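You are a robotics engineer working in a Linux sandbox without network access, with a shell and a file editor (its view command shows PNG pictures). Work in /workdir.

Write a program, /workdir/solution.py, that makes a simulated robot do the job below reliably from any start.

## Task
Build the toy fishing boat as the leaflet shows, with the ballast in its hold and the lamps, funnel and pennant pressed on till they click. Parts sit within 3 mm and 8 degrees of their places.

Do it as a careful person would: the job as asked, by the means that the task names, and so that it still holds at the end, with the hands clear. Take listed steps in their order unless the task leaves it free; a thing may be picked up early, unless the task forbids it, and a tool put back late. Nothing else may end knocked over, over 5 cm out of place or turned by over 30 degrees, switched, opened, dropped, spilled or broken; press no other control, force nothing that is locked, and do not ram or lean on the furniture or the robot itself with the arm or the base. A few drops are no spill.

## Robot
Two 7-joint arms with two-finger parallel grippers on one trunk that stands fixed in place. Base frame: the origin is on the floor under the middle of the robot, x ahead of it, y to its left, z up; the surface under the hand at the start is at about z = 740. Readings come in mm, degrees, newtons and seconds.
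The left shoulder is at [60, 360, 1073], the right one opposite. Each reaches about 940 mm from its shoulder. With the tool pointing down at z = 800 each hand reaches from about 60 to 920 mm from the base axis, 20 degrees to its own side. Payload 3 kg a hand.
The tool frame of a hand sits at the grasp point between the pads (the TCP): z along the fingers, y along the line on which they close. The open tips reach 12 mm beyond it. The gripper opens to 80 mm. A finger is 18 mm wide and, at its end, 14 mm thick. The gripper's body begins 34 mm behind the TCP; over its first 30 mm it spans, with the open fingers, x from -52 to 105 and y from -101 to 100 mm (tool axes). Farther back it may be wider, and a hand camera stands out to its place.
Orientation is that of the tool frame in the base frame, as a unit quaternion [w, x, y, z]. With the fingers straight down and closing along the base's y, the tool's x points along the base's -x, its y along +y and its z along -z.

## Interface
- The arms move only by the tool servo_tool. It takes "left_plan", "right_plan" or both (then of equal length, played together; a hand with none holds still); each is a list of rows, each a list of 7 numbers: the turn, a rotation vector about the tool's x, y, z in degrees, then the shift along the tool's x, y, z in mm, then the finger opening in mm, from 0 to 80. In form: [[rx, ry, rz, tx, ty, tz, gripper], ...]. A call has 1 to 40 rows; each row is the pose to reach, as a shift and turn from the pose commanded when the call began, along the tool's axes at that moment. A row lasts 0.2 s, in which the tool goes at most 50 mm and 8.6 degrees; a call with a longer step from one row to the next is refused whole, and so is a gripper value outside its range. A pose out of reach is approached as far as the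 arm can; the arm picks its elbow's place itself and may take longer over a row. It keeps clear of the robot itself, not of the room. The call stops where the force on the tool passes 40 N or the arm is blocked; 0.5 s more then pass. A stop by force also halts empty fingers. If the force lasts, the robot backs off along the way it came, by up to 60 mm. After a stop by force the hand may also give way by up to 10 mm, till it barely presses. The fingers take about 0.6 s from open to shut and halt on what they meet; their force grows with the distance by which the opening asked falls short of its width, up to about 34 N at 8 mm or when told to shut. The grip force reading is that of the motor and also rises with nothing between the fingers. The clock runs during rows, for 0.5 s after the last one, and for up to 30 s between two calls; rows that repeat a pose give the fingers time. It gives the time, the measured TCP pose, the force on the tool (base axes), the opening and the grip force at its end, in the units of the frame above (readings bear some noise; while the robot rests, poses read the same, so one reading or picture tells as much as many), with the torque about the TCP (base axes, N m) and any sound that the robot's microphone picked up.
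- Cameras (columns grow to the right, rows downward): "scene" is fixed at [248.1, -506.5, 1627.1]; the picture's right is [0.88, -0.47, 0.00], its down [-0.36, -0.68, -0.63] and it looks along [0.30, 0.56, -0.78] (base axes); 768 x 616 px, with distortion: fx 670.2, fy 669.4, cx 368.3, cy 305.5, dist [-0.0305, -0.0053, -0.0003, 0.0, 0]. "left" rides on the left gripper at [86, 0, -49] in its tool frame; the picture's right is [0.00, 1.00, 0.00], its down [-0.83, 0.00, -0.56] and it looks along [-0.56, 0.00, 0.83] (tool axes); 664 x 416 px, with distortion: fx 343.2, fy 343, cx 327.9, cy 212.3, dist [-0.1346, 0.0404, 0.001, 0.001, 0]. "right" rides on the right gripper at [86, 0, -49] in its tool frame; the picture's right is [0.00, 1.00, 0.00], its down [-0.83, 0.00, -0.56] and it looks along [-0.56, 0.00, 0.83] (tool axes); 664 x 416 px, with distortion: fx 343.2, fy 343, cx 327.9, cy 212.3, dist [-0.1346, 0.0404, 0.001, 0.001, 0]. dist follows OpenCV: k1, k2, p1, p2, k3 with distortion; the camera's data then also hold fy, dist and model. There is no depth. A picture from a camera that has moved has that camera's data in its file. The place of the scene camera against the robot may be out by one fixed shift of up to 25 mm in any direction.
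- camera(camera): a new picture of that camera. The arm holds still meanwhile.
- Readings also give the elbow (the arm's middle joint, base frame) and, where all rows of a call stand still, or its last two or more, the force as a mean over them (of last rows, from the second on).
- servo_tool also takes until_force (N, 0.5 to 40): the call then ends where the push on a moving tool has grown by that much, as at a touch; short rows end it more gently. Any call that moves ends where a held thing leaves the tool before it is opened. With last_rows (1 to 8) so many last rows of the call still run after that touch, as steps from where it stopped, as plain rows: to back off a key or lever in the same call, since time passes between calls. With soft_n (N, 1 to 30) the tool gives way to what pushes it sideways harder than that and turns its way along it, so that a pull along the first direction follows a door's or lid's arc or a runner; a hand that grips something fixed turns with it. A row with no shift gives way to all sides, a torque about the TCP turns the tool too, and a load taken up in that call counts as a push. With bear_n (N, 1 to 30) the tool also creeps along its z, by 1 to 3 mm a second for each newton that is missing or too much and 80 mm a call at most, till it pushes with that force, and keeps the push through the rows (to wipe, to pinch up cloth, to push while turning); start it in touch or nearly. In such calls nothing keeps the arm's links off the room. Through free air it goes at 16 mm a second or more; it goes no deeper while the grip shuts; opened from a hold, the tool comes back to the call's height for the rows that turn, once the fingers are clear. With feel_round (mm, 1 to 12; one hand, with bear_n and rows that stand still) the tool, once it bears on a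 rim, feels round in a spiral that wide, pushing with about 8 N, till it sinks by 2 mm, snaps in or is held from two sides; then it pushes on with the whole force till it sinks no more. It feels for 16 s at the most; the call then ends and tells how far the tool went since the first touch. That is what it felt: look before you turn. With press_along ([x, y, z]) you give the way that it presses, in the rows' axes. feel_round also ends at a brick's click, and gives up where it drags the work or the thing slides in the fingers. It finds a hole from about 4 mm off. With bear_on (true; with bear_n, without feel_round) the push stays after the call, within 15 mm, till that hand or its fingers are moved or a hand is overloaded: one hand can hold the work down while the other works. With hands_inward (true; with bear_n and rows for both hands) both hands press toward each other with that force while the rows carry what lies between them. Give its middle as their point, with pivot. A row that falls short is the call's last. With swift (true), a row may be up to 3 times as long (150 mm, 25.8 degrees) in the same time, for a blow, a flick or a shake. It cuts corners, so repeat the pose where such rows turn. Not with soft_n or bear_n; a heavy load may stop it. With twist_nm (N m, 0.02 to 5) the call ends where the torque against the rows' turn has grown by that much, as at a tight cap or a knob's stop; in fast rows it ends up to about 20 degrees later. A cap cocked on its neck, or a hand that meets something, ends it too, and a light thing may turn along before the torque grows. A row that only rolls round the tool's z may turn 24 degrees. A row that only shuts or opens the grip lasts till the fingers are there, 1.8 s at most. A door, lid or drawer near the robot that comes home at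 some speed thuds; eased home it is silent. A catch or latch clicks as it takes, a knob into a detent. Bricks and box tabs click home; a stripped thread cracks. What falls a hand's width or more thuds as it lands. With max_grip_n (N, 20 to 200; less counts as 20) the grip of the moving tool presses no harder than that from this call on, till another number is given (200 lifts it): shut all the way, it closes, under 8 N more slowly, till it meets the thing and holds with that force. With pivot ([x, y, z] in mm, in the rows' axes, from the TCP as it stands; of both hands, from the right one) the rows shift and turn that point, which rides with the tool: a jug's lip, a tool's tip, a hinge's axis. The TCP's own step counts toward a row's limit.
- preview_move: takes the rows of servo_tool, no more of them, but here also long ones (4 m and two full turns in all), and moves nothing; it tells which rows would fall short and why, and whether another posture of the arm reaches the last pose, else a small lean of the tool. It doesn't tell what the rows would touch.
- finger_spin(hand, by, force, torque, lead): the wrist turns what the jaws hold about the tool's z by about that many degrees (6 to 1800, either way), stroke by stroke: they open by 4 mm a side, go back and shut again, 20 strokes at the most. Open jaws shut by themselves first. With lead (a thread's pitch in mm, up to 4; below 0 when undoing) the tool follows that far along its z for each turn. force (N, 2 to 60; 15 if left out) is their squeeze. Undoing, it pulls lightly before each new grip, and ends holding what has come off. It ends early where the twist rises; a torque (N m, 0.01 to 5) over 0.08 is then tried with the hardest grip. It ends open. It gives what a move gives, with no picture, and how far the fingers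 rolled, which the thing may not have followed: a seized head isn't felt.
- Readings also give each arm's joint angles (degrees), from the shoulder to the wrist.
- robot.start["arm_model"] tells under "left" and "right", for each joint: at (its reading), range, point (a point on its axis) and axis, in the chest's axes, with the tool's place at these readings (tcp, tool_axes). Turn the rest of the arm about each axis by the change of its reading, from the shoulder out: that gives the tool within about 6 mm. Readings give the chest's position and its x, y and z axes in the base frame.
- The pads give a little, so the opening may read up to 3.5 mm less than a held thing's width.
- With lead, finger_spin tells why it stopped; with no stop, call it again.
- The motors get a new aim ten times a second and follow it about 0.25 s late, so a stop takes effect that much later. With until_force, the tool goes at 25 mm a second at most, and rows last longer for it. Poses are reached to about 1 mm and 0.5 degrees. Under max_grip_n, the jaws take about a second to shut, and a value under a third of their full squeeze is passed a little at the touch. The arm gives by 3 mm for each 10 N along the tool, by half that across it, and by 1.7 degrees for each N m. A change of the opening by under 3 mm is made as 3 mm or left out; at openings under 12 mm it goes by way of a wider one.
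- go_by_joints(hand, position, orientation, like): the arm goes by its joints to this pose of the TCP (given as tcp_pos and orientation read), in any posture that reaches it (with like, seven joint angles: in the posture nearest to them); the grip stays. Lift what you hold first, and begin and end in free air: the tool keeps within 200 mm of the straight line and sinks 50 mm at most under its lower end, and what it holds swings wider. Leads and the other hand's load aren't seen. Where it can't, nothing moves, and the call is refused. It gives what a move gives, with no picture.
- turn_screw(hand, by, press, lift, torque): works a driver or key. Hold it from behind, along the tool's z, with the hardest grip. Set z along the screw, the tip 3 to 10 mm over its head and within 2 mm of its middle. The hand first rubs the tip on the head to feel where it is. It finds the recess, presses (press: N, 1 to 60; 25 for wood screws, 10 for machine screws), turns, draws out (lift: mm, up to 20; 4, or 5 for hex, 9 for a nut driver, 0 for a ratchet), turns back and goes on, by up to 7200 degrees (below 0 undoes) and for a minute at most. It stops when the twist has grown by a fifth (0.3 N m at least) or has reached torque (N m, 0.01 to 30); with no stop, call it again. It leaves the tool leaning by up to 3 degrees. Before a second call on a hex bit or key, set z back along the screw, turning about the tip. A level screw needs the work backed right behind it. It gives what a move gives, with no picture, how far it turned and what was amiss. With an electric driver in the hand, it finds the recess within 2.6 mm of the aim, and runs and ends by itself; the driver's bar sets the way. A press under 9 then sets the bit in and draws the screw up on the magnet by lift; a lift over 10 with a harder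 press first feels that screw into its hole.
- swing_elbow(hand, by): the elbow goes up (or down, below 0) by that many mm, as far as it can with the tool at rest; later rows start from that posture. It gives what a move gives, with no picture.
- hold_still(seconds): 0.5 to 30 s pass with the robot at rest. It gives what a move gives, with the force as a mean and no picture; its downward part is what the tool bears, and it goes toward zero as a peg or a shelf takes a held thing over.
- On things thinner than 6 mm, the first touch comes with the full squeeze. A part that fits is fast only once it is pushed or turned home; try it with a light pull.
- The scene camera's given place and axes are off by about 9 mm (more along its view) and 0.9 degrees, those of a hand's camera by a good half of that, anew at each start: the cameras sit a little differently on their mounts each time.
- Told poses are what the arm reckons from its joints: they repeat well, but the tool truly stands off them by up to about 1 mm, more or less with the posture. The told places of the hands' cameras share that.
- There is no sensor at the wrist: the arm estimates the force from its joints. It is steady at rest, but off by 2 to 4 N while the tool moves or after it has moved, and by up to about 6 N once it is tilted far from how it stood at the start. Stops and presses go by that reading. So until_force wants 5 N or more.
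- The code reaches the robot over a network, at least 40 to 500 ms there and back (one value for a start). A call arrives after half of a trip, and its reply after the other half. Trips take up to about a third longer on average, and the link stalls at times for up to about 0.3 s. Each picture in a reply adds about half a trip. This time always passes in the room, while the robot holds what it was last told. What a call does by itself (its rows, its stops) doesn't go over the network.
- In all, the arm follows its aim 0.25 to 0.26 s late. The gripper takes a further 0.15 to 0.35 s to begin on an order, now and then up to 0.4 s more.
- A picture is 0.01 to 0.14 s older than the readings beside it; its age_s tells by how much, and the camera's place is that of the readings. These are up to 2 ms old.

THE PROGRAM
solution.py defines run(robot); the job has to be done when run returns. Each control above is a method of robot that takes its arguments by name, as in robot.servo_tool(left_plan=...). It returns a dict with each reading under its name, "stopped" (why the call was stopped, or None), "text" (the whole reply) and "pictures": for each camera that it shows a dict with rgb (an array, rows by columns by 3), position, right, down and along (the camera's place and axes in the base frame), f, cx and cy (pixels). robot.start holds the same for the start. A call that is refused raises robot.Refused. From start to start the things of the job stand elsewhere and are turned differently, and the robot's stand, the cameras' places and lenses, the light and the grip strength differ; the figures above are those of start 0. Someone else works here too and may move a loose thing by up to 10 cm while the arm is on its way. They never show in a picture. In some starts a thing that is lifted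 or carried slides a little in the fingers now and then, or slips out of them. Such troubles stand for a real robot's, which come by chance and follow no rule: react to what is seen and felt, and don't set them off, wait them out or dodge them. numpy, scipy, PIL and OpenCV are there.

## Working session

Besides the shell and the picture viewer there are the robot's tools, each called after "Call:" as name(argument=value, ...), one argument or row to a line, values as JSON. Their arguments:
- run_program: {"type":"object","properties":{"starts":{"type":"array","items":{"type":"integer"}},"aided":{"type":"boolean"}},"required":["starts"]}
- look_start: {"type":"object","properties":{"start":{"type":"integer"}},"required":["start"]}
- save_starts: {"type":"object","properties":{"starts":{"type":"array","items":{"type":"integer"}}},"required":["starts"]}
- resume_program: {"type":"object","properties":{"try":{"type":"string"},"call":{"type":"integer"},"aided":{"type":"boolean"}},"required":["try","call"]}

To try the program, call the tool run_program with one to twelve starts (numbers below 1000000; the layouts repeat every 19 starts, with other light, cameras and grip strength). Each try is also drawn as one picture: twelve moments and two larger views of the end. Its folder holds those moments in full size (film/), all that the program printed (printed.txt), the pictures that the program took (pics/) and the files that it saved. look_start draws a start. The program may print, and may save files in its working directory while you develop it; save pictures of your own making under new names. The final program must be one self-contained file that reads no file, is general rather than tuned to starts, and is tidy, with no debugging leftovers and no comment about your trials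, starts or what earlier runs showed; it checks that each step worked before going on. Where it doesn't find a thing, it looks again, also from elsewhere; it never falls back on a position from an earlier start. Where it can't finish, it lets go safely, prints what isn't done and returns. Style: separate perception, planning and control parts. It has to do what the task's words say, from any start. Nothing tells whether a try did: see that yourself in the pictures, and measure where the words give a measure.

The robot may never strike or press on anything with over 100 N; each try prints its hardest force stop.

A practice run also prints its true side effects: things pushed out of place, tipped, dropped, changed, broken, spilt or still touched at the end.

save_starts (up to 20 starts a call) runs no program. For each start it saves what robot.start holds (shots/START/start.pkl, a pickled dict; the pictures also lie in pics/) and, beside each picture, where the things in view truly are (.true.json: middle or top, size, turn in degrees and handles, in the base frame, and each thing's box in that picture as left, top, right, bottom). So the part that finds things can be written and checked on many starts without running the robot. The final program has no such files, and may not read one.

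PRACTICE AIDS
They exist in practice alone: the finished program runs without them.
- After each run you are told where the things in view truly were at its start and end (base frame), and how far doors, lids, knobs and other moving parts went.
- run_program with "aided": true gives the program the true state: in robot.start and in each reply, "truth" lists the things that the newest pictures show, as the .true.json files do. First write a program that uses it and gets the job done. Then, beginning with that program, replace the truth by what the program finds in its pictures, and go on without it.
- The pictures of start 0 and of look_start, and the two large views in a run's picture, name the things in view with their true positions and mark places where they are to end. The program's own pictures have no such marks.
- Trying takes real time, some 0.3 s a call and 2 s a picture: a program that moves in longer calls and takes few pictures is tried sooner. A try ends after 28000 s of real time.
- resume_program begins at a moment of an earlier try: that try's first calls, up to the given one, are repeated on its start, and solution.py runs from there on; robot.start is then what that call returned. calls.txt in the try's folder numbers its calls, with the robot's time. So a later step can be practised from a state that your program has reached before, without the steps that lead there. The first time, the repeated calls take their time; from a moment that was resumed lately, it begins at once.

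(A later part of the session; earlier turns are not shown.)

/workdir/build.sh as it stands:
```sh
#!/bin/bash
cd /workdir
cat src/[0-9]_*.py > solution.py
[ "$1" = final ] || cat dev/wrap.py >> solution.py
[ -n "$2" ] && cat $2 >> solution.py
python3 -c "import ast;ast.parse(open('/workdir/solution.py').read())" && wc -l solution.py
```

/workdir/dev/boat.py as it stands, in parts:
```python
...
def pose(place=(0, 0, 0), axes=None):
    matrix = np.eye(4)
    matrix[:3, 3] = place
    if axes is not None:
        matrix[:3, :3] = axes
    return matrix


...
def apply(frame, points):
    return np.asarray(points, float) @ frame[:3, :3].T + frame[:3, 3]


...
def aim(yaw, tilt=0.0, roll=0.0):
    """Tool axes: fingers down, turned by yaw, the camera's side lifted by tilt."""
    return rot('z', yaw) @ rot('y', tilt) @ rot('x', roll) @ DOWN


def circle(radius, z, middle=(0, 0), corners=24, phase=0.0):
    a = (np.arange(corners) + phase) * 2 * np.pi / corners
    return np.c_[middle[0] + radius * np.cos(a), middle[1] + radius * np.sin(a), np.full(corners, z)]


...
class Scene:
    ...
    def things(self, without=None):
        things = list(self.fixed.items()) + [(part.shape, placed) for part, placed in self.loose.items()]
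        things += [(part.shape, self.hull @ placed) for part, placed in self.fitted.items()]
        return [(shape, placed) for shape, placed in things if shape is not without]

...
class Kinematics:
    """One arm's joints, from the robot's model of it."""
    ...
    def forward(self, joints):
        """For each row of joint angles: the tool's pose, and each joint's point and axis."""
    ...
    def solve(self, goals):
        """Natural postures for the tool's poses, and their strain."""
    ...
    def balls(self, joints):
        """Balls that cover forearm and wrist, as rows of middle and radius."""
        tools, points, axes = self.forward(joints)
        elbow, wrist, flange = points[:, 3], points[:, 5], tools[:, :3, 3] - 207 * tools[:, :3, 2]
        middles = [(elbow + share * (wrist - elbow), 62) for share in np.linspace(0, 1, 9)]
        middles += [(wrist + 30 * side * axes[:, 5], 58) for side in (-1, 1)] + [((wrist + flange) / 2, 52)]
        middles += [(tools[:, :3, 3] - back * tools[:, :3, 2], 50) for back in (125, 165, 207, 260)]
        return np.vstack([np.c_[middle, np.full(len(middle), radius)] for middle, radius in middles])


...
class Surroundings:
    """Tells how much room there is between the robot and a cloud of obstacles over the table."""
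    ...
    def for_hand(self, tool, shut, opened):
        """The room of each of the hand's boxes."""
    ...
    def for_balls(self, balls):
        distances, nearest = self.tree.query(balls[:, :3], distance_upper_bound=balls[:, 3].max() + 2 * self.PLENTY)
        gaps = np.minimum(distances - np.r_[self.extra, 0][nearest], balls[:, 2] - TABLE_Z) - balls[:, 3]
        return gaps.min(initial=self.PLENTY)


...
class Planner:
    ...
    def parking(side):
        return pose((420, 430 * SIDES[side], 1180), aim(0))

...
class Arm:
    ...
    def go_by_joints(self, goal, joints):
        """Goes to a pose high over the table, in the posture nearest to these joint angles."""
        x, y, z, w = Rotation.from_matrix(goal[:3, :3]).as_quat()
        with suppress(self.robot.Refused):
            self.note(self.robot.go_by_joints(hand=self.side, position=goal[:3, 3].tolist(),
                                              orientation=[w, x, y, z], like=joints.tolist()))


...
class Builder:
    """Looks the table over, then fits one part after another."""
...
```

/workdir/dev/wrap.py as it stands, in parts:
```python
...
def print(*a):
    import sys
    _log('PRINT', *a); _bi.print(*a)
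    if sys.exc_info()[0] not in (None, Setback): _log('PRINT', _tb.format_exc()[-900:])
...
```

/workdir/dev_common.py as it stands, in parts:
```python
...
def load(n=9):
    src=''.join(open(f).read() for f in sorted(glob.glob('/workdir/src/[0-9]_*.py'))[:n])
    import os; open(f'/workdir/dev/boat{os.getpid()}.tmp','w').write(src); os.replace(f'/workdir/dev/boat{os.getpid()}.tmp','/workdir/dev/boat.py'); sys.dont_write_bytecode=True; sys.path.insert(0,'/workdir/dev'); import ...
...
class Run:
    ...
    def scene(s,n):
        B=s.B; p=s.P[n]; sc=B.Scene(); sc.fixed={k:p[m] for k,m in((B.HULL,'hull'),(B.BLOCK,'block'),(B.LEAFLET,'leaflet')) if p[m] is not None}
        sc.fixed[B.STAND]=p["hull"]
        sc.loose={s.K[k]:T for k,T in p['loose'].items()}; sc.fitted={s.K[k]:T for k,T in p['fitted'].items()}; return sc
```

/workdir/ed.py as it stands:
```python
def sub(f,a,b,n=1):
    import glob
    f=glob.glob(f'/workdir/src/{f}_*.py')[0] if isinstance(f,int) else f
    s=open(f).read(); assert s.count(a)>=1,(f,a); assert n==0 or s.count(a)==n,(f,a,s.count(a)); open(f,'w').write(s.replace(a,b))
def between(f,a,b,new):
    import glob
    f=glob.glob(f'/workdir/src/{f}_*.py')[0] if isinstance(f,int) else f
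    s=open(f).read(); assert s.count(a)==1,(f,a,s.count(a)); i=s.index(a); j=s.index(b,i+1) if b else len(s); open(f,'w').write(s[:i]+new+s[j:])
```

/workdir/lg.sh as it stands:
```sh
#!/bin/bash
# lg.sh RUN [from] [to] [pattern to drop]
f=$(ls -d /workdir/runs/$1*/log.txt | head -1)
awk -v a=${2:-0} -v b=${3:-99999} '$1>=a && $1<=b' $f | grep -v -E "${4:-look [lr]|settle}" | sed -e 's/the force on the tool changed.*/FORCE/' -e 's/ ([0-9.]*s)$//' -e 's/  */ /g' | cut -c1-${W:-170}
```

```bash
cd /workdir && W=230 ./lg.sh 033_start37 0 75 'look [lr]|settle|servo|route|swing'; echo ------; grep -n -E "hatch" runs/033_start24/log.txt | cut -c1-220; echo -----; grep -E "lifebuoy" runs/033_start27/log.txt | cut -c1-220
```

```text
 35 78.9 calibrate None [655.67 0.75 793.67] -89.99 [array([ 1.35, 1.19, 5.15, -1.25, -0.4 , 0.09]), array([ 0.7 , 0.1 , 8.86, -0.35, -0.77, 0.17])]
 35 78.9 note_loose deck house True e0.70 c0.92 [669.43 376.02 739.4 ] up 1.0
 35 78.9 note_loose hatch cover False e0.34 c0.59 [473.28 51.85 739.99] up 1.0
 35 78.9 note_loose net drum True e0.50 c0.61 [746.8 237. 740.04] up 1.0
 35 78.9 note_loose wheelhouse True e0.53 c0.79 [627.71 242.06 740.1 ] up 1.0
 35 78.9 note_loose roof True e0.40 c0.63 [501.25 227.03 740.02] up 1.0
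 35 78.9 note_loose ballast True e0.69 c0.88 [ 791.75 -346.4 739.98] up 1.0
 35 78.9 note_loose mast False e0.40 c0.33 [ 848.58 -208.59 748. ] up 1.0
 35 78.9 note_loose funnel False e0.40 c0.37 [ 747.52 -124.2 751.95] up 0.0
 35 78.9 note_loose lifebuoy True e0.48 c0.60 [783.31 -29.29 740.01] up 1.0
 35 78.9 note_loose lookout tub True e0.67 c0.60 [ 601.89 -267. 739.99] up 1.0
 35 78.9 note_loose pennant True e0.40 c0.71 [ 700.93 -193.22 749.29] up -0.2
 35 78.9 note_loose starboard lamp False e0.31 c0.63 [476.64 -36.06 746.99] up -0.0
 35 78.9 note_loose port lamp True e0.44 c0.69 [815.73 48.83 747. ] up 0.0
 35 78.9 note_loose roof lamp True e0.44 c0.70 [800.17 -74.51 747. ] up -0.0
 35 78.9 next_move == ballast right cost 3.6 w5.8 [ 791.8 -346.4 763.6] y162 t-12 > [655.7 -66.3 789.6] y90 t-12 final True
 37 118.1 opening ballast gap 14.0 [ 9.4 14.1 25. 25. ] [ 9.4 14.1 25. 25. ] [ 9.4 14.1 25. 25. ]
 40 129.0 note_loose ballast True e0.63 c0.89 [ 795.97 -353.26 739.99] up 1.0
 40 129.0 recognise ballast True [ 795.97 -353.26 739.99] ERR [-0.03 -3.26 -0.01] tilt 0/0 yaw -18.0/162
 40 129.0 next_move == ballast right cost 3.6 w5.8 [ 796. -353.3 763.6] y-18 t-12 > [655.7 -66.3 789.6] y90 t-12 final True
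 40 129.0 opening ballast gap 14.0 [ 9.4 14.1 25. 25. ] [ 9.4 14.1 25. 25. ] [ 9.4 14.1 25. 25. ]
 43 138.4 note_loose ballast True e0.53 c0.92 [ 795.14 -345.41 739.99] up 1.0
 43 138.4 recognise ballast True [ 795.14 -345.41 739.99] ERR [-0.86 4.59 -0.01] tilt 0/0 yaw -18.0/162
 45 140.3 recognise ballast True [ 795.09 -345.64 739.94] ERR [-0.9 4.37 -0.06] tilt 0/0 yaw -18.0/162
 52 156.5 find_in_hand ballast e0.32 GERR [-0.66 -1.72 -0.06] tilt 0/0 yaw 90.0/-90 change [ 0.99 -0.13 -0.21] [-0. -0. -0.02] ERR [-0.54 -2.73 -0.05] tilt 0/0 yaw 90.0/-90
 52 156.5 track_boat False [655.67 0.75 793.67] -89.99 
 57 169.9 opening ballast gap 14.0 [ 9.7 14.4 25. 25. ] [ 9.7 14.4 25. 25. ] [ 9.7 14.4 25. 25. ]
 59 173.5 PRINT ballast: the boat is not where it was
 62 187.4 go_by r 0 [420.4, -430.1, 1179.7] F [0.0, 0.3, -0.4] w 20.5 q [ -7 -35 -3 136 -2 79 -9] el -351
 68 201.6 track_boat True [655.84 6.22 796.99] -91.97 
 68 201.6 track_boat True [655.8 6.23 796.99] -92.01 
 68 201.6 confirm ballast False e0.48 off [-0.02 -0.03 -0.01 -0. 0. -0.04] ERR [241.73 75.67 25.96] tilt 0/0 yaw -135.0/-90
 68 201.6 note_loose ballast True e0.43 c0.74 [ 412.54 -139.41 739.89] up 1.0
 68 201.6 find_fallen ballast True [ 412.54 -139.41 739.89] up [0. 0. 1.] ERR [-1.46 2.59 -0.11] tilt 0/0 yaw -135.0/45
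 68 201.6 next_move == ballast right cost 6.3 w5.8 [ 412.5 -139.4 767.5] y45 t24 > [653.5 -60.7 796.6] y-92 t24 final True
 68 201.6 opening ballast gap 14.0 [12.3 16.6 25. 25. ] [12.3 16.7 25. 25. ] [12.3 16.7 25. 25. ]
 70 217.1 recognise ballast True [ 411.33 -139.71 739.9 ] ERR [-2.68 2.28 -0.1 ] tilt 0/0 yaw -135.0/45
 72 219.2 recognise ballast True [ 410. -138.83 739.86] ERR [-4. 3.17 -0.14] tilt 0/0 yaw -135.0/45
------
53:  33   80.0 note_loose hatch cover True e0.67 c0.94 [ 479.49 -235.36  739.97] up 1.0 (0.0s)
316: 151  421.8 next_move == hatch cover right cost 1.3 w12 [ 479.5 -235.4  766.1] y-172 t-12 > [660.   82.3 816. ] y90 t-12 final True (2.5s)
321: 154  431.8 opening hatch cover gap 14.0 [11.9 16.6 25.  25. ] [11.9 16.6 25.  25. ] [11.9 16.6 25.  25. ] (0.1s)
327: 157  441.9 recognise hatch cover True [ 479.13 -234.8   739.98] ERR [-0.86 -0.8   0.48] tilt 0/0 yaw -172.0/7 (0.2s)
331: 159  444.1 recognise hatch cover True [ 479.23 -234.94  739.79] ERR [-0.77 -0.95  0.29] tilt 0/0 yaw -172.0/8 (0.1s)
339: 165  459.4 find_in_hand hatch cover e0.85 GERR [-1.79 -0.47 -1.33] tilt 1/0 yaw 90.0/-90 change [-0.19 -0.12  0.01] [ 0.05 -0.    0.23] ERR [-1.67 -0.29 -1.3 ] tilt 1/0 yaw 90.0/-90 (1.0s)
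343: 167  461.8 find_in_hand hatch cover e0.93 GERR [-0.83 -0.87 -1.32] tilt 0/0 yaw 90.0/-90 change [-1.02 -0.08  0.16] [-0.   -1.29  0.05] ERR [-0.75 -0.1  -1.27] tilt 0/1 yaw 90.0/-90 (0.6s)
346: 168  465.6 insert hatch cover True [0.36 0.53 3.44] (2.0s)
347: 168  465.6 opening hatch cover gap 14.0 [ 8.9 13.6 25.  25. ] [ 8.9 13.7 25.  25. ] [ 8.9 13.7 25.  25. ] (0.3s)
351: 171  469.4 confirm hatch cover True e0.48 off [-0.19  0.01  0.28 -0.09 -1.32 -0.72] ERR [-0.75 -0.27 -4.84] tilt 6/0 yaw 89.0/-90 (0.0s)
-----
  34   80.1 note_loose lifebuoy True e0.63 c0.79 [784.41  -7.1  740.  ] up 1.0 (0.0s)
 202  559.2 next_move == lifebuoy right cost 7.6 w36 [784.4  -7.1 756.4] y-179 t30 > [ 590.  -419.6  756.4] y-44 t30 final False (12.2s)
 204  573.6 opening lifebuoy gap 14.0 [ 0.9  5.  17.6 24.6] [ 0.9  5.  17.6 25. ] [ 0.9  5.  17.6 25. ] (0.2s)
 207  584.1 recognise lifebuoy True [783.68  -7.43 739.97] ERR [-0.32 -0.43 -0.03] tilt 0/0 yaw -164.0/15 (0.2s)
 209  586.1 recognise lifebuoy True [783.63  -7.42 740.01] ERR [-0.37 -0.42  0.01] tilt 0/0 yaw -164.0/13 (0.1s)
 211  590.7 PRINT lifebuoy: the fingers met something on the way down
 220  610.4 confirm lifebuoy True e0.42 off [ 0.75  0.07 -0.31  0.01  0.34  0.  ] ERR [-173.96  157.4    57.21] tilt 0/0 yaw -164.0/-90 (0.0s)
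```

```bash
cd /workdir && cat t32.py; grep -h calibrate runs/03[0-3]*/log.txt | sed 's/  */ /g' | cut -c1-190; W=200 ./lg.sh 033_start27 204 221; W=200 ./lg.sh 033_start24 163 172
```

```text
# survey regression
from dev_common import *
B=load()
for name in sys.argv[1:]:
    R=Run(B,name); calls=list(R.P)[:14]
    if len(R.P)<15: continue
    V=[R.view(c) for c in calls]; last=R.scene(list(R.P)[14]); sc=B.Scene(); sc.fixed={k:v for k,v in last.fixed.items() if k is not B.BLOCK}
    truth={}
    for c in calls: truth.update(R.P[c]['truth'])
    t=time.time(); K=list(R.K.values()); sc.take_stock(K,V); out=[]
    for p in K:
        tt=truth.get(NAMES.get(p.name,p.name))
        if p not in sc.loose: out.append(p.name+' MISSED')
        elif tt:
            e=np.linalg.norm(B.apply(sc.loose[p],p.shape.middle)-tt['centre']); a=B.angle_between(sc.loose[p][:3,2],B.UP)-tt['tilt']
            if e>4 or abs(a)>8: out.append(f'{p.name} off {e:.0f} {a:.0f}')
    print(name,len(truth),out,f'{time.time()-t:.0f}s',flush=True)
 34 76.4 calibrate None [611.08 0.47 796.8 ] -89.91 [array([ 4.09, 4.05, 9.18, 0.62, -0.16, -0.36]), array([ 2.38, -1.72, -1.06, 0.25, 0.25, -0.43])] (4.4s)
 35 77.0 calibrate None [661.44 -0.15 797.12] -89.94 [array([ 3. , -1.75, -0.93, 0.24, -0.07, 0.11]), array([-1.25, -0.83, -4.01, -0.33, 0.89, -0.09])] (2.5s)
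 35 76.1 calibrate None [660.13 50.39 797.32] -89.93 [array([-3.65, -2. , 0.79, -0.31, -0.02, -0.15]), array([-2.7 , 5.77, -2.56, -0.18, 0.51, -0.07])] (3.6s)
 33 74.2 calibrate None [660.52 100.56 797.36] -89.95 [array([ 3.58, -3.36, 8.04, 0.04, 0.03, -0.25]), array([-3.71, -0.71, 3.84, 0.08, -0.31, -0.18])] (2.8s)
 34 75.3 calibrate None [609.72 0.65 797.2 ] -89.91 [array([ 2.02, 1.94, -7.96, 0.09, 0.14, 0.36]), array([ 1.68, 1.74, 2.6 , 0.3 , -0.36, 0.23])] (1.4s)
 35 79.8 calibrate None [659.65 0.06 797.07] -90.00 [array([-0.89, -4.25, -5.56, -0.27, -0.04, 0.03]), array([ 3.69, 1.93, 5.43, -0.44, -0.45, -0.29])] (3.2s)
 35 75.5 calibrate None [659.77 50.02 797.95] -89.97 [array([ 5.61, 2.4 , 5.41, -0.02, -0.42, 0.17]), array([-1.1 , 5.26, 0.04, -0.03, 0.45, 0.61])] (6.7s)
 35 77.6 calibrate None [609.38 50.71 797.14] -89.85 [array([-0.2 , -1.96, 6.11, 0.13, 0.15, -0.29]), array([ 4.77, -0.87, -7.27, 0.33, 0.71, -0.13])] (6.2s)
 34 91.0 calibrate None [610.16 48.75 797.11] -90.03 [array([-1.09, 1.56, 2.6 , 0.06, -0.01, -0.01]), array([-1.57, -2.13, 5.33, 0.34, 0.11, -0.16])] (7.6s)
 35 76.5 calibrate None [660.85 49.14 797.64] -90.13 [array([ 1.85, -6.73, -0.59, -0.05, -0.14, -0.08]), array([-4.81, 1.56, 5.68, -0.25, -0.2 , -0.07])] (7.4s)
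 35 80.2 calibrate None [658.59 50.13 796.87] -89.98 [array([-0.11, -0.78, -3.8 , -0.23, 0.07, -0.27]), array([ 1.62, 1.6 , -4.05, -0.39, -0.39, 0.23])] (6.9s)
 35 80.5 calibrate None [660.06 -0.41 797.27] -90.04 [array([-0.04, -1.68, -3.37, 0.32, 0.36, 0.13]), array([-0.23, 2.25, 5.58, -0.17, 0.17, -0.19])] (8.0s)
 33 75.9 calibrate None [610.1 100.41 797.23] -89.96 [array([-1.61, 2.66, -7.54, -0.2 , -0.01, -0.34]), array([ 1.63, 1.65, 4.25, -0.08, -0.12, 0.1 ])] (9.5s)
 34 76.7 calibrate None [610.16 -0.49 797.13] -90.04 [array([0.33, 4.22, 9.74, 0.2 , 0.43, 0.38]), array([-1.78, 1.33, -5.29, -0.09, 0.03, 0.29])] (7.4s)
 35 90.0 calibrate None [610.59 50.13 797.39] -90.02 [array([-0.51, -3.66, 4.04, 0.03, -0.21, 0.17]), array([ 1.06, 2.3 , 5.47, -0.14, 0.01, 0.11])] (6.4s)
 34 76.7 calibrate None [610.06 -49.18 797.04] -89.95 [array([ 0.04, -5.73, -6.45, 0.02, -0.06, 0.29]), array([ 1.33, -3.4 , -5.26, 0.02, 0.1 , -0.02])] (7.7s)
 34 72.4 calibrate None [610.39 99.76 797.07] -89.96 [array([ 0.35, -3.33, -0.98, -0.28, -0.16, 0.02]), array([ 2.03, -0.15, 2.66, -0.13, 0.36, -0.39])] (2.1s)
 34 75.8 calibrate None [609.76 -1.05 796.99] -90.05 [array([ -1.15, -4.86, -12.3 , -0.25, 0.34, 0.08]), array([-2.27, 3.63, -2.87, 0.02, -0.5 , 0.33])] (3.0s)
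 35 76.3 calibrate None [661.4 -0.01 797.12] -89.96 [array([ 3. , -1.76, -0.93, 0.23, -0.07, 0.1 ]), array([-1.22, -0.79, -4.03, -0.3 , 0.87, -0.08])] (0.9s)
 35 75.2 calibrate None [660.21 50.42 797.13] -89.96 [array([-3.64, -1.98, 0.77, -0.31, -0.02, -0.12]), array([-2.6 , 5.82, -2.59, -0.15, 0.47, -0.04])] (2.2s)
 35 77.9 calibrate None [660.06 -0.47 797.23] -90.04 [array([-0.03, -1.67, -3.35, 0.31, 0.35, 0.13]), array([-0.22, 2.26, 5.61, -0.16, 0.17, -0.18])] (3.4s)
 34 80.5 calibrate None [609.58 -50.3 797.23] -90.02 [array([ 2.98, -1.09, -12.27, -0.26, -0.07, 0.24]), array([ 3.44, -2.94, -0.37, 0.04, -0.24, -0.37])] (2.3s)
 34 75.7 calibrate None [610.1 -49.22 797.21] -89.95 [array([ 0.03, -5.74, -6.45, 0.02, -0.05, 0.27]), array([ 1.33, -3.44, -5.27, -0.01, 0.11, -0.01])] (3.0s)
 34 85.8 calibrate None [610.54 49.6 797.14] -90.01 [array([-4.94, 3.5 , -0.8 , -0.19, -0.36, 0.23]), array([ -0.9 , -0.46, -10.14, -0.45, 0.4 , 0.31])] (2.8s)
 33 80.0 calibrate None [659.67 149.02 796.87] -90.05 [array([-2.15, 2.74, -0.8 , -0.36, -0.15, -0.12]), array([ 0.21, -1.34, -10.08, -0.74, -0.2 , 0.21])] (5.4s)
 35 75.2 calibrate None [660.61 50.71 796.94] -89.91 [array([-3.86, -1.37, 0.29, -0.19, -0.4 , -0.31]), array([-0.05, 2.75, 1.86, -0.3 , 0.1 , -0.48])] (3.7s)
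 34 91.6 calibrate None [659.96 100.15 797.29] -89.95 [array([-2.67, -6.71, -1.15, -0.15, 0.17, 0. ]), array([ 6.03, 1.15, -4.79, -0.46, 0.64, -0.13])] (3.1s)
 34 80.1 calibrate None [609.97 -0.36 797.56] -90.01 [array([ 2.83, 1.91, -5.75, -0.63, -0.66, -0.04]), array([-2.06, 1.99, 9.62, -0.19, 0.3 , 0.03])] (5.8s)
 35 89.2 calibrate None [660.76 0.23 797.39] -89.99 [array([ 2.28, 0.64, -0.14, 0.06, 0.25, -0.31]), array([-5.22, 2.38, 4.37, -0.24, 0.1 , -0.42])] (2.9s)
 35 78.9 calibrate None [655.67 0.75 793.67] -89.99 [array([ 1.35, 1.19, 5.15, -1.25, -0.4 , 0.09]), array([ 0.7 , 0.1 , 8.86, -0.35, -0.77, 0.17])] (1.7s)
 204 573.6 servo l 1 [420.4, 431.2, 1180.0] F [-0.1, -0.8, -2.7] w 38.4 q [ 9 -36 -15 136 -9 80 -2] el 399
 204 573.6 opening lifebuoy gap 14.0 [ 0.9 5. 17.6 24.6] [ 0.9 5. 17.6 25. ] [ 0.9 5. 17.6 25. ]
 204 573.6 route right to [731.9 -7.8 847.3] y-179 t30 rows 43 top 1180 room 18 
 205 579.4 servo r 24 [662.2, -102.5, 1180.4] F [-2.6, 0.0, 0.9] w 50.2 q [ 31 5 -6 103 -11 52 -109] el -312
 206 584.1 servo r 20 [732.4, -7.6, 847.4] F [-0.6, -0.4, 0.2] w 50.2 q [ 36 46 -10 94 -27 16 -126] el -206
 207 584.1 recognise lifebuoy True [783.68 -7.43 739.97] ERR [-0.32 -0.43 -0.03] tilt 0/0 yaw -164.0/15
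 208 586.1 servo r 4 [767.3, -7.0, 786.7] F [-2.1, -0.4, 1.8] w 50.2 q [ 33 58 -9 82 -26 16 -126] el -200
 209 586.1 recognise lifebuoy True [783.63 -7.42 740.01] ERR [-0.37 -0.42 0.01] tilt 0/0 yaw -164.0/13
 210 588.8 servo r 13 7.0 [783.0, -5.0, 776.0] F [-1.0, -0.6, 0.7] w 50.2 q [ 33 62 -9 75 -25 18 -125] el -197 the right forearm leant on something, up to 45 N hardest press of base, trunk or arm so f
 211 590.7 servo r 6 [755.0, -5.1, 821.7] F [-1.5, 0.0, -1.1] w 50.2 q [ 35 52 -10 87 -27 17 -123] el -198 the right forearm leant on something, up to 8 N hardest press of base, trunk or arm so far: 4
 211 590.7 PRINT lifebuoy: the fingers met something on the way down
 211 590.7 route right to [724.4 -7.4 978. ] y-0 t10 rows 38 top 978 room 18 
 212 596.5 servo r 24 [739.0, -5.8, 977.2] F [-1.4, -0.6, 0.6] w 80.2 q [ 37 42 -12 73 5 59 -52] el -211 hardest press of base, trunk or arm so far: 43 N stops so far: 1
 213 600.2 servo r 15 [725.9, -6.7, 977.4] F [-1.7, 0.1, 0.7] w 80.2 q [ 35 57 -19 44 20 91 22] el -205 hardest press of base, trunk or arm so far: 43 N stops so far: 1
 215 601.5 swing r 0 [726.0, -6.7, 977.4] F [-1.7, 0.1, 1.1] w 80.2 q [ 35 57 -19 44 20 91 22] el -205 right hand out of reach, approached as far as the arm can: row 1 hardest press of base, trunk or 
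 215 601.5 route right to [707.3 56.7 964.1] y-40 t0 rows 9 top 977 room 18 
 216 604.3 servo r 10 [708.9, 57.5, 964.6] F [-0.8, -0.7, -0.4] w 80.2 q [ 49 52 -28 59 23 73 64] el -163 hardest press of base, trunk or arm so far: 43 N stops so far: 1
 218 605.9 swing r 0 [708.9, 57.4, 964.6] F [-1.5, -0.2, 0.5] w 80.2 q [ 44 51 -20 60 16 72 66] el -176 right hand out of reach, approached as far as the arm can: row 1 hardest press of base, trunk or
 218 605.9 route right to [ 749.5 -101.1 964.1] y70 t0 rows 17 top 964 room 18 
 219 610.4 servo r 18 [750.5, -100.4, 964.0] F [-1.4, -0.5, -0.5] w 80.2 q [ 22 40 -3 75 2 65 -50] el -260 hardest press of base, trunk or arm so far: 43 N stops so far: 1
 220 610.4 confirm lifebuoy True e0.42 off [ 0.75 0.07 -0.31 0.01 0.34 0. ] ERR [-173.96 157.4 57.21] tilt 0/0 yaw -164.0/-90
 220 610.4 route left to [581.2 331.5 857. ] y-53 t24 rows 23 top 1180 room 18 
 220 610.4 route left to [610.7 29.4 908.2] y90 t24 rows 33 top 908 room 11 
 220 610.4 next_move == deck house left cost 3.8 w52 [555.9 365.9 761. ] y-53 t24 > [610.7 29.4 818.2] y90 t24 final True
 220 610.4 route right to [ 420. -430. 1180.] y-0 t0 rows 27 top 1215 room 18 
 221 619.9 servo r 24 [350.6, -416.4, 1213.7] F [-1.8, -0.7, -0.6] w 80.2 q [ 4 -49 -10 139 -7 89 -2] el -385 hardest press of base, trunk or arm so far: 43 N stops so far: 1
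 163 458.0 servo r 24 [647.7, 60.4, 868.8] F [-0.3, -1.5, 0.0] w 10.9 q [ 50 43 -20 90 32 46 -75] el -167
 164 459.4 servo r 3 [660.6, 83.6, 844.5] F [-0.4, -0.1, 1.6] w 10.9 q [ 50 50 -20 82 34 47 -74] el -154
 165 459.4 find_in_hand hatch cover e0.85 GERR [-1.79 -0.47 -1.33] tilt 1/0 yaw 90.0/-90 change [-0.19 -0.12 0.01] [ 0.05 -0. 0.23] ERR [-1.67 -0.29 -1.3 ] tilt 1/0 yaw 90.0/-90
 165 459.4 track_boat True [659.24 148.72 796.75] -90.11 
 166 461.8 servo r 3 [660.5, 82.0, 828.4] F [0.8, 0.1, 1.6] w 10.9 q [ 50 51 -19 81 34 46 -75] el -153
 167 461.8 find_in_hand hatch cover e0.93 GERR [-0.83 -0.87 -1.32] tilt 0/0 yaw 90.0/-90 change [-1.02 -0.08 0.16] [-0. -1.29 0.05] ERR [-0.75 -0.1 -1.27] tilt 0/1 yaw 90.0/-90
 167 461.8 track_boat True [659.32 148.73 796.67] -90.06 
 168 465.6 servo r 13 7.0 [659.9, 82.7, 820.3] F [0.9, 0.5, 2.1] w 10.9 q [ 50 52 -19 80 33 46 -73] el -149 stopped in row 10 (right hand): FORCE
 168 465.6 insert hatch cover True [0.36 0.53 3.44]
 168 465.6 opening hatch cover gap 14.0 [ 8.9 13.6 25. 25. ] [ 8.9 13.7 25. 25. ] [ 8.9 13.7 25. 25. ]
 169 467.1 servo r 2 [660.5, 82.2, 820.1] F [0.7, 0.7, 1.6] w 25.7 q [ 50 52 -19 80 33 47 -73] el -150
 170 469.4 servo r 8 [660.0, 71.5, 873.9] F [-2.2, -0.6, 0.3] w 25.7 q [ 50 46 -20 84 31 50 -73] el -163
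 171 469.4 confirm hatch cover True e0.48 off [-0.19 0.01 0.28 -0.09 -1.32 -0.72] ERR [-0.75 -0.27 -4.84] tilt 6/0 yaw 89.0/-90
 171 469.4 route left to [642.8 494.1 860. ] y34 t0 rows 19 top 1180 room 18 
 171 469.4 route left to [659.4 248.7 859.2] y-90 t0 rows 26 top 859 room 11 
 171 469.4 next_move == net drum left cost 0.7 w64 [642.8 494.1 755. ] y34 t0 > [659.4 248.7 813.7] y-90 t0 final True
 172 471.7 swing r 0 [660.0, 71.6, 873.7] F [-1.6, -1.1, 1.5] w 25.7 q [ 44 45 -12 84 23 48 -69] el -178 right hand out of reach, approached as far as the arm can: row 1
 172 471.7 route right to [ 420. -430. 1180.] y-0 t0 rows 30 top 1180 room 18 
```

```bash
cd /workdir && cat t25.py t21.py; python3 t25.py 033_start37 0 36
```

```text
# contact sheet of a run's pictures
from dev_common import *
B=load(); R=Run(B,sys.argv[1]); cs=[c for c in R.P if int(sys.argv[2])<=c<=int(sys.argv[3])][:6]; ims=[]
for c in cs:
    im=cv2.imread(R.F[c]+'.png'); cv2.putText(im,str(c),(5,20),0,0.7,(255,0,255),2); ims.append(cv2.resize(im,None,fx=.75,fy=.75,interpolation=cv2.INTER_AREA))
while len(ims)%3: ims.append(0*ims[0])
cv2.imwrite('v/a.png',np.vstack([np.hstack(ims[i:i+3]) for i in range(0,len(ims),3)]))
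from dev_common import *
B=load(); inv=np.linalg.inv; ims=[]
for a in sys.argv[1:]:
  name,c,n=a.split(':'); c=int(c); R=Run(B,name)
  t=R.P[c]['truth']; p=R.K[n]; tt=t[NAMES.get(n,n)]; v=R.view(c); T=true_pose(B,p,tt)
  T2,e=B.fit(p.shape,T,[v],(1,0.6,0.5,0.1,0.1,1),[],v.tool,(10,6,4,2.5,1.5)); print(n,e,B.twist_of(inv(v.tool)@T2@inv(T)@v.tool), B.apply(inv(v.tool)@T,p.shape.middle))
  mx,my=v.pixels(B.apply(T,p.shape.middle)[None])[0][0].astype(int); s=int(os.environ.get('S',48)); my=min(my,416-s)
  crop=(mx-s,my-s,mx+s,my+s); k=192/s
  raw=cv2.resize((255*(v.rgb[crop[1]:crop[3],crop[0]:crop[2],::-1]/255)**0.7).astype(np.uint8),None,fx=k,fy=k,interpolation=cv2.INTER_CUBIC)
  ims.append(np.vstack([raw,overlay(B,v,[(p.shape,T2)],scale=k,crop=crop,gam=0.7)]))
cv2.imwrite('v/a.png',np.hstack(ims))
```

```bash
cd /workdir && cat > t37.py <<'E'
from dev_common import *
B=load(); R=Run(B,'033_start27'); sc=R.scene(209)
s0=pickle.load(open(f'shots/8/start.pkl','rb')); chest=B.pose(s0['chest position'],np.array(s0['chest axes']).T)
K=B.Kinematics(s0['arm_model']['right'],chest); q=np.array([[33,62,-9,75,-25,18,-125.]])
T,P,A=K.forward(q); print(T[0]); print(P[0]); print(A[0]); 
for shape,placed in sc.things():
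    S=B.Surroundings(np.c_[B.apply(placed,shape.cloud),np.zeros(len(shape.cloud))]); print(placed[:3,3].round(), S.for_balls(K.balls(q)).round(), S.for_hand(T[0],36,50).round())
E
python3 t37.py; grep -n "leant" runs/*/log.txt | cut -c1-300 | head -20; sed -n 205,213p runs/033_start27/calls.txt | cut -c1-300; ls runs/033_start27 runs/033_start27/film
```

```text
[[  0.86  -0.03   0.51 783.58]
 [ -0.04  -1.    -0.     0.08]
 [  0.51  -0.02  -0.86 778.31]
 [  0.     0.     0.     1.  ]]
[[  60.14 -359.88 1073.2 ]
 [  60.14 -359.88 1073.2 ]
 [ 294.07 -207.84 1221.52]
 [ 333.18 -197.77 1149.61]
 [ 631.42  -69.12  928.85]
 [ 631.42  -69.12  928.85]
 [ 732.18    0.55  864.09]]
[[ 0.    0.    1.  ]
 [-0.55  0.84  0.  ]
 [ 0.74  0.48  0.47]
 [-0.48  0.87 -0.14]
 [ 0.65  0.24 -0.72]
 [-0.68  0.6  -0.41]
 [ 0.51 -0.   -0.86]]
[611.   0. 797.] 10.0 [22. 25. 25. 25. 25. 25. 25. 25. 25. 25. 25.]
[ 662. -252.  740.] 25.0 [22. 25. 25. 25. 25. 25. 25. 25. 25. 25. 25.]
[830. -11. 740.] 25.0 [22. 25. 25. 25. 25. 25. 25. 25. 25. 25. 25.]
[611.   0. 797.] 25.0 [22. 25. 25. 25. 25. 25. 25. 25. 25. 25. 25.]
[549. 376. 740.] 25.0 [22. 25. 25. 25. 25. 25. 25. 25. 25. 25. 25.]
[499. 237. 740.] 25.0 [22. 25. 25. 25. 25. 25. 25. 25. 25. 25. 25.]
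[830. 298. 740.] 25.0 [22. 25. 25. 25. 25. 25. 25. 25. 25. 25. 25.]
[ 662. -252.  748.] 25.0 [22. 25. 25. 25. 25. 25. 25. 25. 25. 25. 25.]
[459. 100. 752.] 25.0 [22. 25. 25. 25. 25. 25. 25. 25. 25. 25. 25.]
[784.  -7. 740.] 25.0 [13. 17. 25. 25. 25. 25. 25. 25. 25. 25. 25.]
[ 733. -298.  740.] 25.0 [22. 25. 25. 25. 25. 25. 25. 25. 25. 25. 25.]
[ 419. -287.  749.] 25.0 [22. 25. 25. 25. 25. 25. 25. 25. 25. 25. 25.]
[745.  56. 747.] 25.0 [22. 25. 25. 25. 25. 25. 25. 25. 25. 25. 25.]
[611. -67. 769.] 25.0 [22. 25. 25. 25. 25. 25. 25. 25. 25. 25. 25.]
[569.  -6. 797.] 25.0 [22. 25. 25. 25. 25. 25. 25. 25. 25. 25. 25.]
[653.  -5. 797.] 25.0 [22. 25. 25. 25. 25. 25. 25. 25. 25. 25. 25.]
[611. -67. 790.] 25.0 [22. 25. 25. 25. 25. 25. 25. 25. 25. 25. 25.]
[610. 100. 799.] 25.0 [22. 25. 25. 25. 25. 25. 25. 25. 25. 25. 25.]
runs/033_start27/log.txt:447: 210  588.8    servo r 13 7.0 [783.0, -5.0, 776.0] F [-1.0, -0.6, 0.7] w 50.2 q [  33   62   -9   75  -25   18 -125] el -197 the right forearm leant on something, up to 45 N hardest press of base, trunk or arm so far: 43 N stops so far: 1 stopped in row 9 (right hand): t
runs/033_start27/log.txt:448: 211  590.7    servo r 6  [755.0, -5.1, 821.7] F [-1.5, 0.0, -1.1] w 50.2 q [  35   52  -10   87  -27   17 -123] el -198 the right forearm leant on something, up to 8 N hardest press of base, trunk or arm so far: 43 N stops so far: 1
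205 579.4 s servo_tool
206 584.1 s servo_tool
207 584.3 s camera
208 586.1 s servo_tool
209 586.3 s camera
210 588.8 s servo_tool
211 590.7 s servo_tool
212 596.5 s servo_tool
213 600.2 s servo_tool
runs/033_start27:
calls.txt
film
film.png
log.txt
pics
pics.pkl
printed.txt
solution.py

runs/033_start27/film:
00_0s.png
01_26s.png
02_74s.png
03_133s.png
04_231s.png
05_293s.png
06_403s.png
07_501s.png
08_689s.png
09_852s.png
10_1114s.png
11_1229s.png
```

View /workdir/v/a.png

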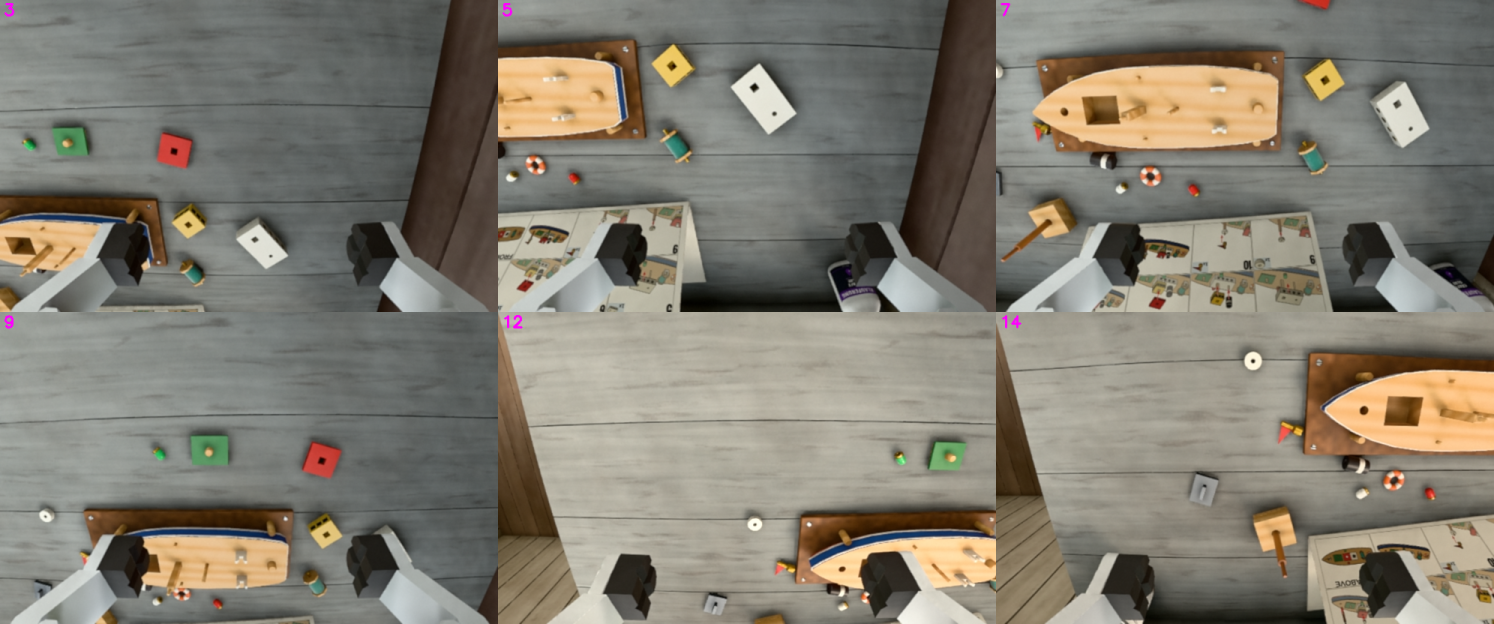

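View /workdir/runs/033_start27/film/07_501s.png

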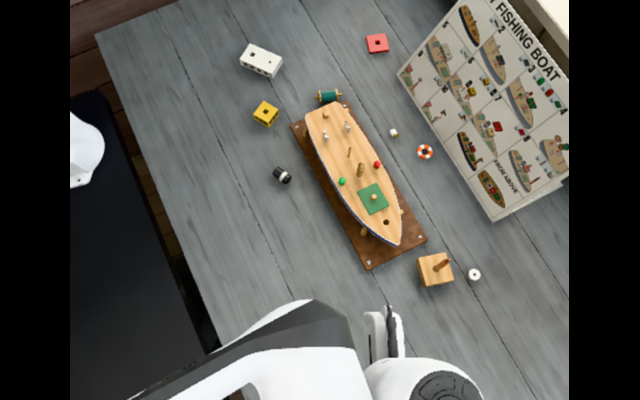

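```bash
cd /workdir && cat runs/033_start27/printed.txt; sed -n 447p runs/033_start27/log.txt; grep -c "hardest press" runs/*/log.txt | grep -v ":0"; python3 -c "
import pickle
s=pickle.load(open('shots/8/start.pkl','rb'))
for k in ('left','right'):
    print(s['arm_model'][k])
"
```

```text
lifebuoy: the fingers met something on the way down
The boat is built.
calls 459 pictures 109 clock 1228.5 real 1000
 210  588.8    servo r 13 7.0 [783.0, -5.0, 776.0] F [-1.0, -0.6, 0.7] w 50.2 q [  33   62   -9   75  -25   18 -125] el -197 the right forearm leant on something, up to 45 N hardest press of base, trunk or arm so far: 43 N stops so far: 1 stopped in row 9 (right hand): the arm was blocked (forearm on something outside); the commanded pose is now t
runs/033_start27/log.txt:197
{'at': [7.64, -13.15, 7.03, 129.64, 1.77, 63.43, 13.69], 'range': [[-164.0, 164.0], [-99.0, 99.0], [-164.0, 164.0], [6.0, 174.0], [-164.0, 164.0], [-33.0, 179.0], [-209.0, 119.0]], 'point': [[60.0, 360.0, 0.0], [60.0, 360.0, 0.0], [-11.3, 369.6, 307.7], [66.4, 349.0, 326.3], [435.3, 256.4, 228.3], [435.3, 256.4, 228.3], [520.8, 235.6, 121.3]], 'axis': [[0.0, 0.0, -1.0], [0.133, 0.9911, 0.0], [0.2256, -0.0303, -0.9738], [0.2501, 0.9678, 0.0279], [-0.8689, 0.2117, 0.4474], [0.2369, 0.9715, 0.0003], [0.0, -0.0003, 1.0]], 'slides': [False, False, False, False, False, False, False], 'tcp': [520.8, 235.6, 21.3], 'tool_axes': [[-1.0, 0.0001, 0.0], [0.0001, 1.0, 0.0003], [0.0, 0.0003, -1.0]]}
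{'at': [9.64, 1.21, 4.66, 111.78, -0.11, 67.0, 14.32], 'range': [[-164.0, 164.0], [-99.0, 99.0], [-164.0, 164.0], [6.0, 174.0], [-164.0, 164.0], [-33.0, 179.0], [-209.0, 119.0]], 'point': [[60.0, -360.0, 0.0], [60.0, -360.0, 0.0], [66.6, -358.9, 315.9], [146.5, -338.5, 314.2], [520.2, -243.1, 240.2], [520.2, -243.1, 240.2], [605.5, -221.3, 133.2]], 'axis': [[0.0, 0.0, 1.0], [-0.1675, 0.9859, 0.0], [0.0208, 0.0035, 0.9998], [-0.247, 0.969, 0.0017], [0.8919, 0.228, -0.3906], [-0.2477, 0.9689, 0.0], [0.0001, 0.0, -1.0]], 'slides': [False, False, False, False, False, False, False], 'tcp': [605.5, -221.3, 33.2], 'tool_axes': [[-1.0, -0.0003, -0.0001], [-0.0003, 1.0, 0.0], [0.0001, 0.0, -1.0]]}
```

```bash
cd /workdir && cat > t38.py <<'E'
from dev_common import *
B=load(); ims=[]
for st in map(int,sys.argv[1:]):
    s0=pickle.load(open(f'shots/{st}/start.pkl','rb')); chest=B.pose(s0['chest position'],np.array(s0['chest axes']).T)
    pic=s0['pictures']['scene']; im=np.array(pic['rgb'])[...,::-1].copy(); Rm=np.array([pic['right'],pic['down'],pic['along']])
    for side in B.SIDES:
        K=B.Kinematics(s0['arm_model'][side],chest); q=np.array([s0[side+'_joint angles']])
        for b in K.balls(q):
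            l=Rm@(b[:3]-pic['position']); 
            if l[2]>50: cv2.circle(im,(int(pic['cx']+pic['f']*l[0]/l[2]),int(pic['cy']+pic['f']*l[1]/l[2])),int(pic['f']*b[3]/l[2]),(255,0,255),1,cv2.LINE_AA)
    ims.append(im)
cv2.imwrite('v/a.png',np.hstack(ims))
E
python3 - <<'E'
from ed import *
sub(4,"""        middles += [(wrist + 30 * side * axes[:, 5], 58) for side in (-1, 1)] + [((wrist + flange) / 2, 52)]
""","""        middles += [(wrist - back * axes[:, 4] + aside * axes[:, 5], radius) for back, aside, radius in
                    ((0, -15, 58), (0, 40, 62), (0, 82, 60), (55, 90, 40), (110, 80, 40), (165, 55, 48), (220, 0, 62))]
        middles += [((wrist + flange) / 2, 52)]
""")
E
python3 t38.py 0 8
```

```text
(no output)
```

View /workdir/v/a.png

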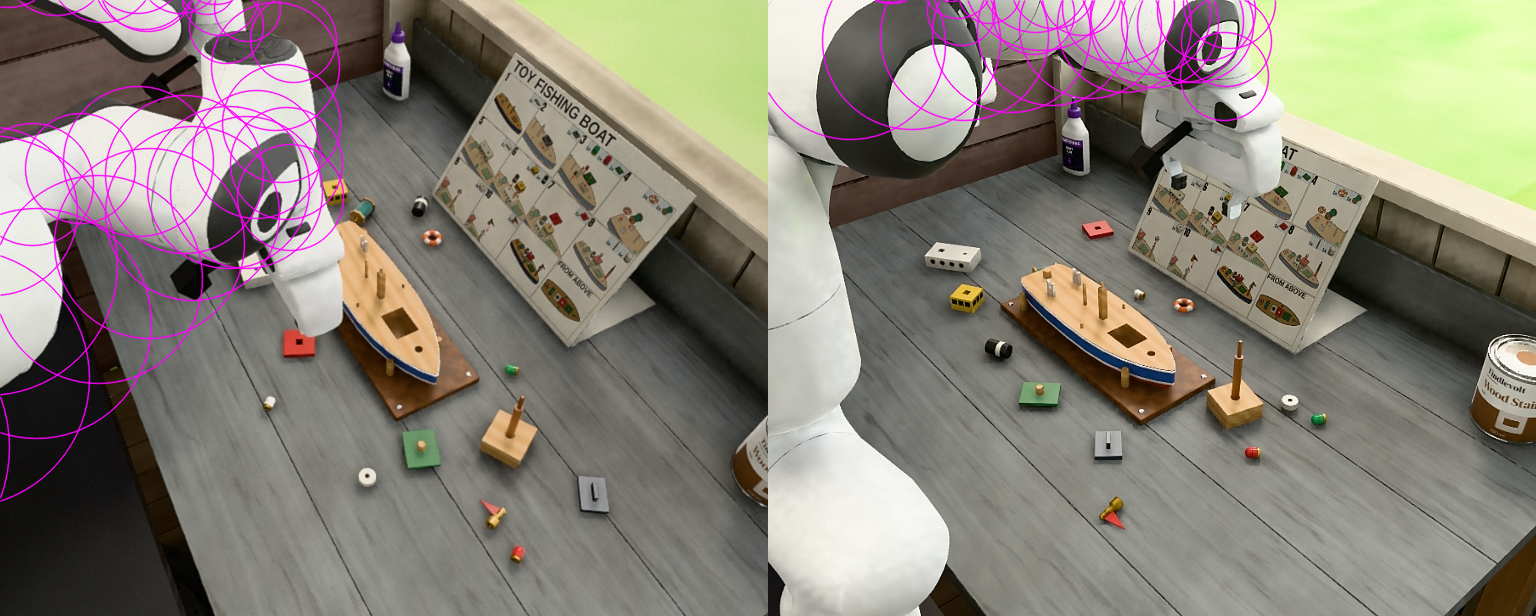

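```bash
cd /workdir && cat > dev/armshot.py <<'E'


def run(robot):
    b = Builder(robot); r = b.arms['right']; l = b.arms['left']
    for arm in (r, l):
        P = b.planner.parking(arm.side); arm.go_by_joints(P, b.planner.kinematics[arm.side].solve(P[None])[0][0])
    out = []
    for T in (pose((560, 60, 930), aim(0)), pose((560, 60, 930), aim(-90, 30)), pose((620, 100, 930), aim(170, 30))):
        l.go_by_joints(T, b.planner.kinematics['left'].solve(T[None])[0][0])
        o = robot.camera(camera='scene'); out.append((o['pictures']['scene'], l.joints, robot.start['arm_model'], robot.start['chest position'], robot.start['chest axes']))
    _pickle.dump(out, open('arm.pkl', 'wb'))
E
./build.sh dev dev/armshot.py
```

```text
2094 solution.py
```

Call:
run_program(
  starts=[0],
  aided=true,
)

```text
start 0: the program ran to its end; ended at 11 s after 8 calls; force stops 0; side effects: none; picture: runs/034_start0/film.png
truly, at the start (base frame, mm): ballast weight middle [717.0, -320.0, 750.0], turned 56.0 degrees; hatch cover middle [543.0, -148.0, 751.0], turned 68.0 degrees; deck house middle [468.0, 300.0, 752.0], turned 79.0 degrees; wheelhouse middle [679.0, 399.0, 753.0], turned 76.0 degrees; wheelhouse roof middle [468.0, 108.0, 744.0], turned -25.0 degrees; net drum middle [700.0, 325.0, 755.0], turned 121.0 degrees; toy lifebuoy middle [784.0, 209.0, 745.0], turned 125.0 degrees; mast middle [660.0, -197.0, 809.0], turned -61.0 degrees; lookout tub middle [453.0, -150.0, 747.0], turned -123.0 degrees; roof lamp middle [381.0, 26.0, 747.0], turned 42.0 degrees; port lamp middle [576.0, -337.0, 747.0], turned 30.0 degrees; starboard lamp middle [738.0, -99.0, 747.0], turned 138.0 degrees; ship funnel middle [805.0, 288.0, 752.0], turned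 45.0 degrees; pennant middle [576.0, -271.0, 745.0], turned 109.0 degrees; toy hull middle [610.0, 100.0, 809.0], turned -90.0 degrees; mast block middle [660.0, -197.0, 754.0], turned -61.0 degrees
truly, at the end (base frame, mm): ballast weight middle [717.0, -320.0, 750.0], turned 56.0 degrees; hatch cover middle [543.0, -148.0, 751.0], turned 68.0 degrees; deck house middle [468.0, 300.0, 752.0], turned 79.0 degrees; wheelhouse middle [679.0, 399.0, 753.0], turned 76.0 degrees; wheelhouse roof middle [468.0, 108.0, 744.0], turned -25.0 degrees; net drum middle [700.0, 325.0, 755.0], turned 121.0 degrees; toy lifebuoy middle [784.0, 209.0, 745.0], turned 125.0 degrees; mast middle [660.0, -197.0, 809.0], turned -61.0 degrees; lookout tub middle [453.0, -150.0, 747.0], turned -123.0 degrees; roof lamp middle [381.0, 26.0, 747.0], turned 42.0 degrees; port lamp middle [576.0, -337.0, 747.0], turned 30.0 degrees; starboard lamp middle [738.0, -99.0, 747.0], turned 138.0 degrees; ship funnel middle [805.0, 288.0, 752.0], turned 45.0 degrees; pennant middle [576.0, -271.0, 745.0], turned 109.0 degrees; toy hull middle [610.0, 100.0, 809.0], turned -90.0 degrees; leaflet middle [943.0, 104.0, 873.0], turned -90.0 degrees
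```

```bash
cd /workdir && cat > t39.py <<'E'
from dev_common import *
B=load(); ims=[]
for pic,q,model,cp,ca in pickle.load(open('runs/034_start0/arm.pkl','rb')):
    chest=B.pose(cp,np.array(ca).T); im=np.array(pic['rgb'])[...,::-1].copy(); Rm=np.array([pic['right'],pic['down'],pic['along']])
    K=B.Kinematics(model['left'],chest)
    for b in K.balls(q[None]):
        l=Rm@(b[:3]-pic['position']); 
        if l[2]>50: cv2.circle(im,(int(pic['cx']+pic['f']*l[0]/l[2]),int(pic['cy']+pic['f']*l[1]/l[2])),int(pic['f']*b[3]/l[2]),(255,0,255),1,cv2.LINE_AA)
    ims.append(im[:420,:560])
cv2.imwrite('v/a.png',np.hstack(ims))
E
python3 t39.py
```

```text
(no output)
```

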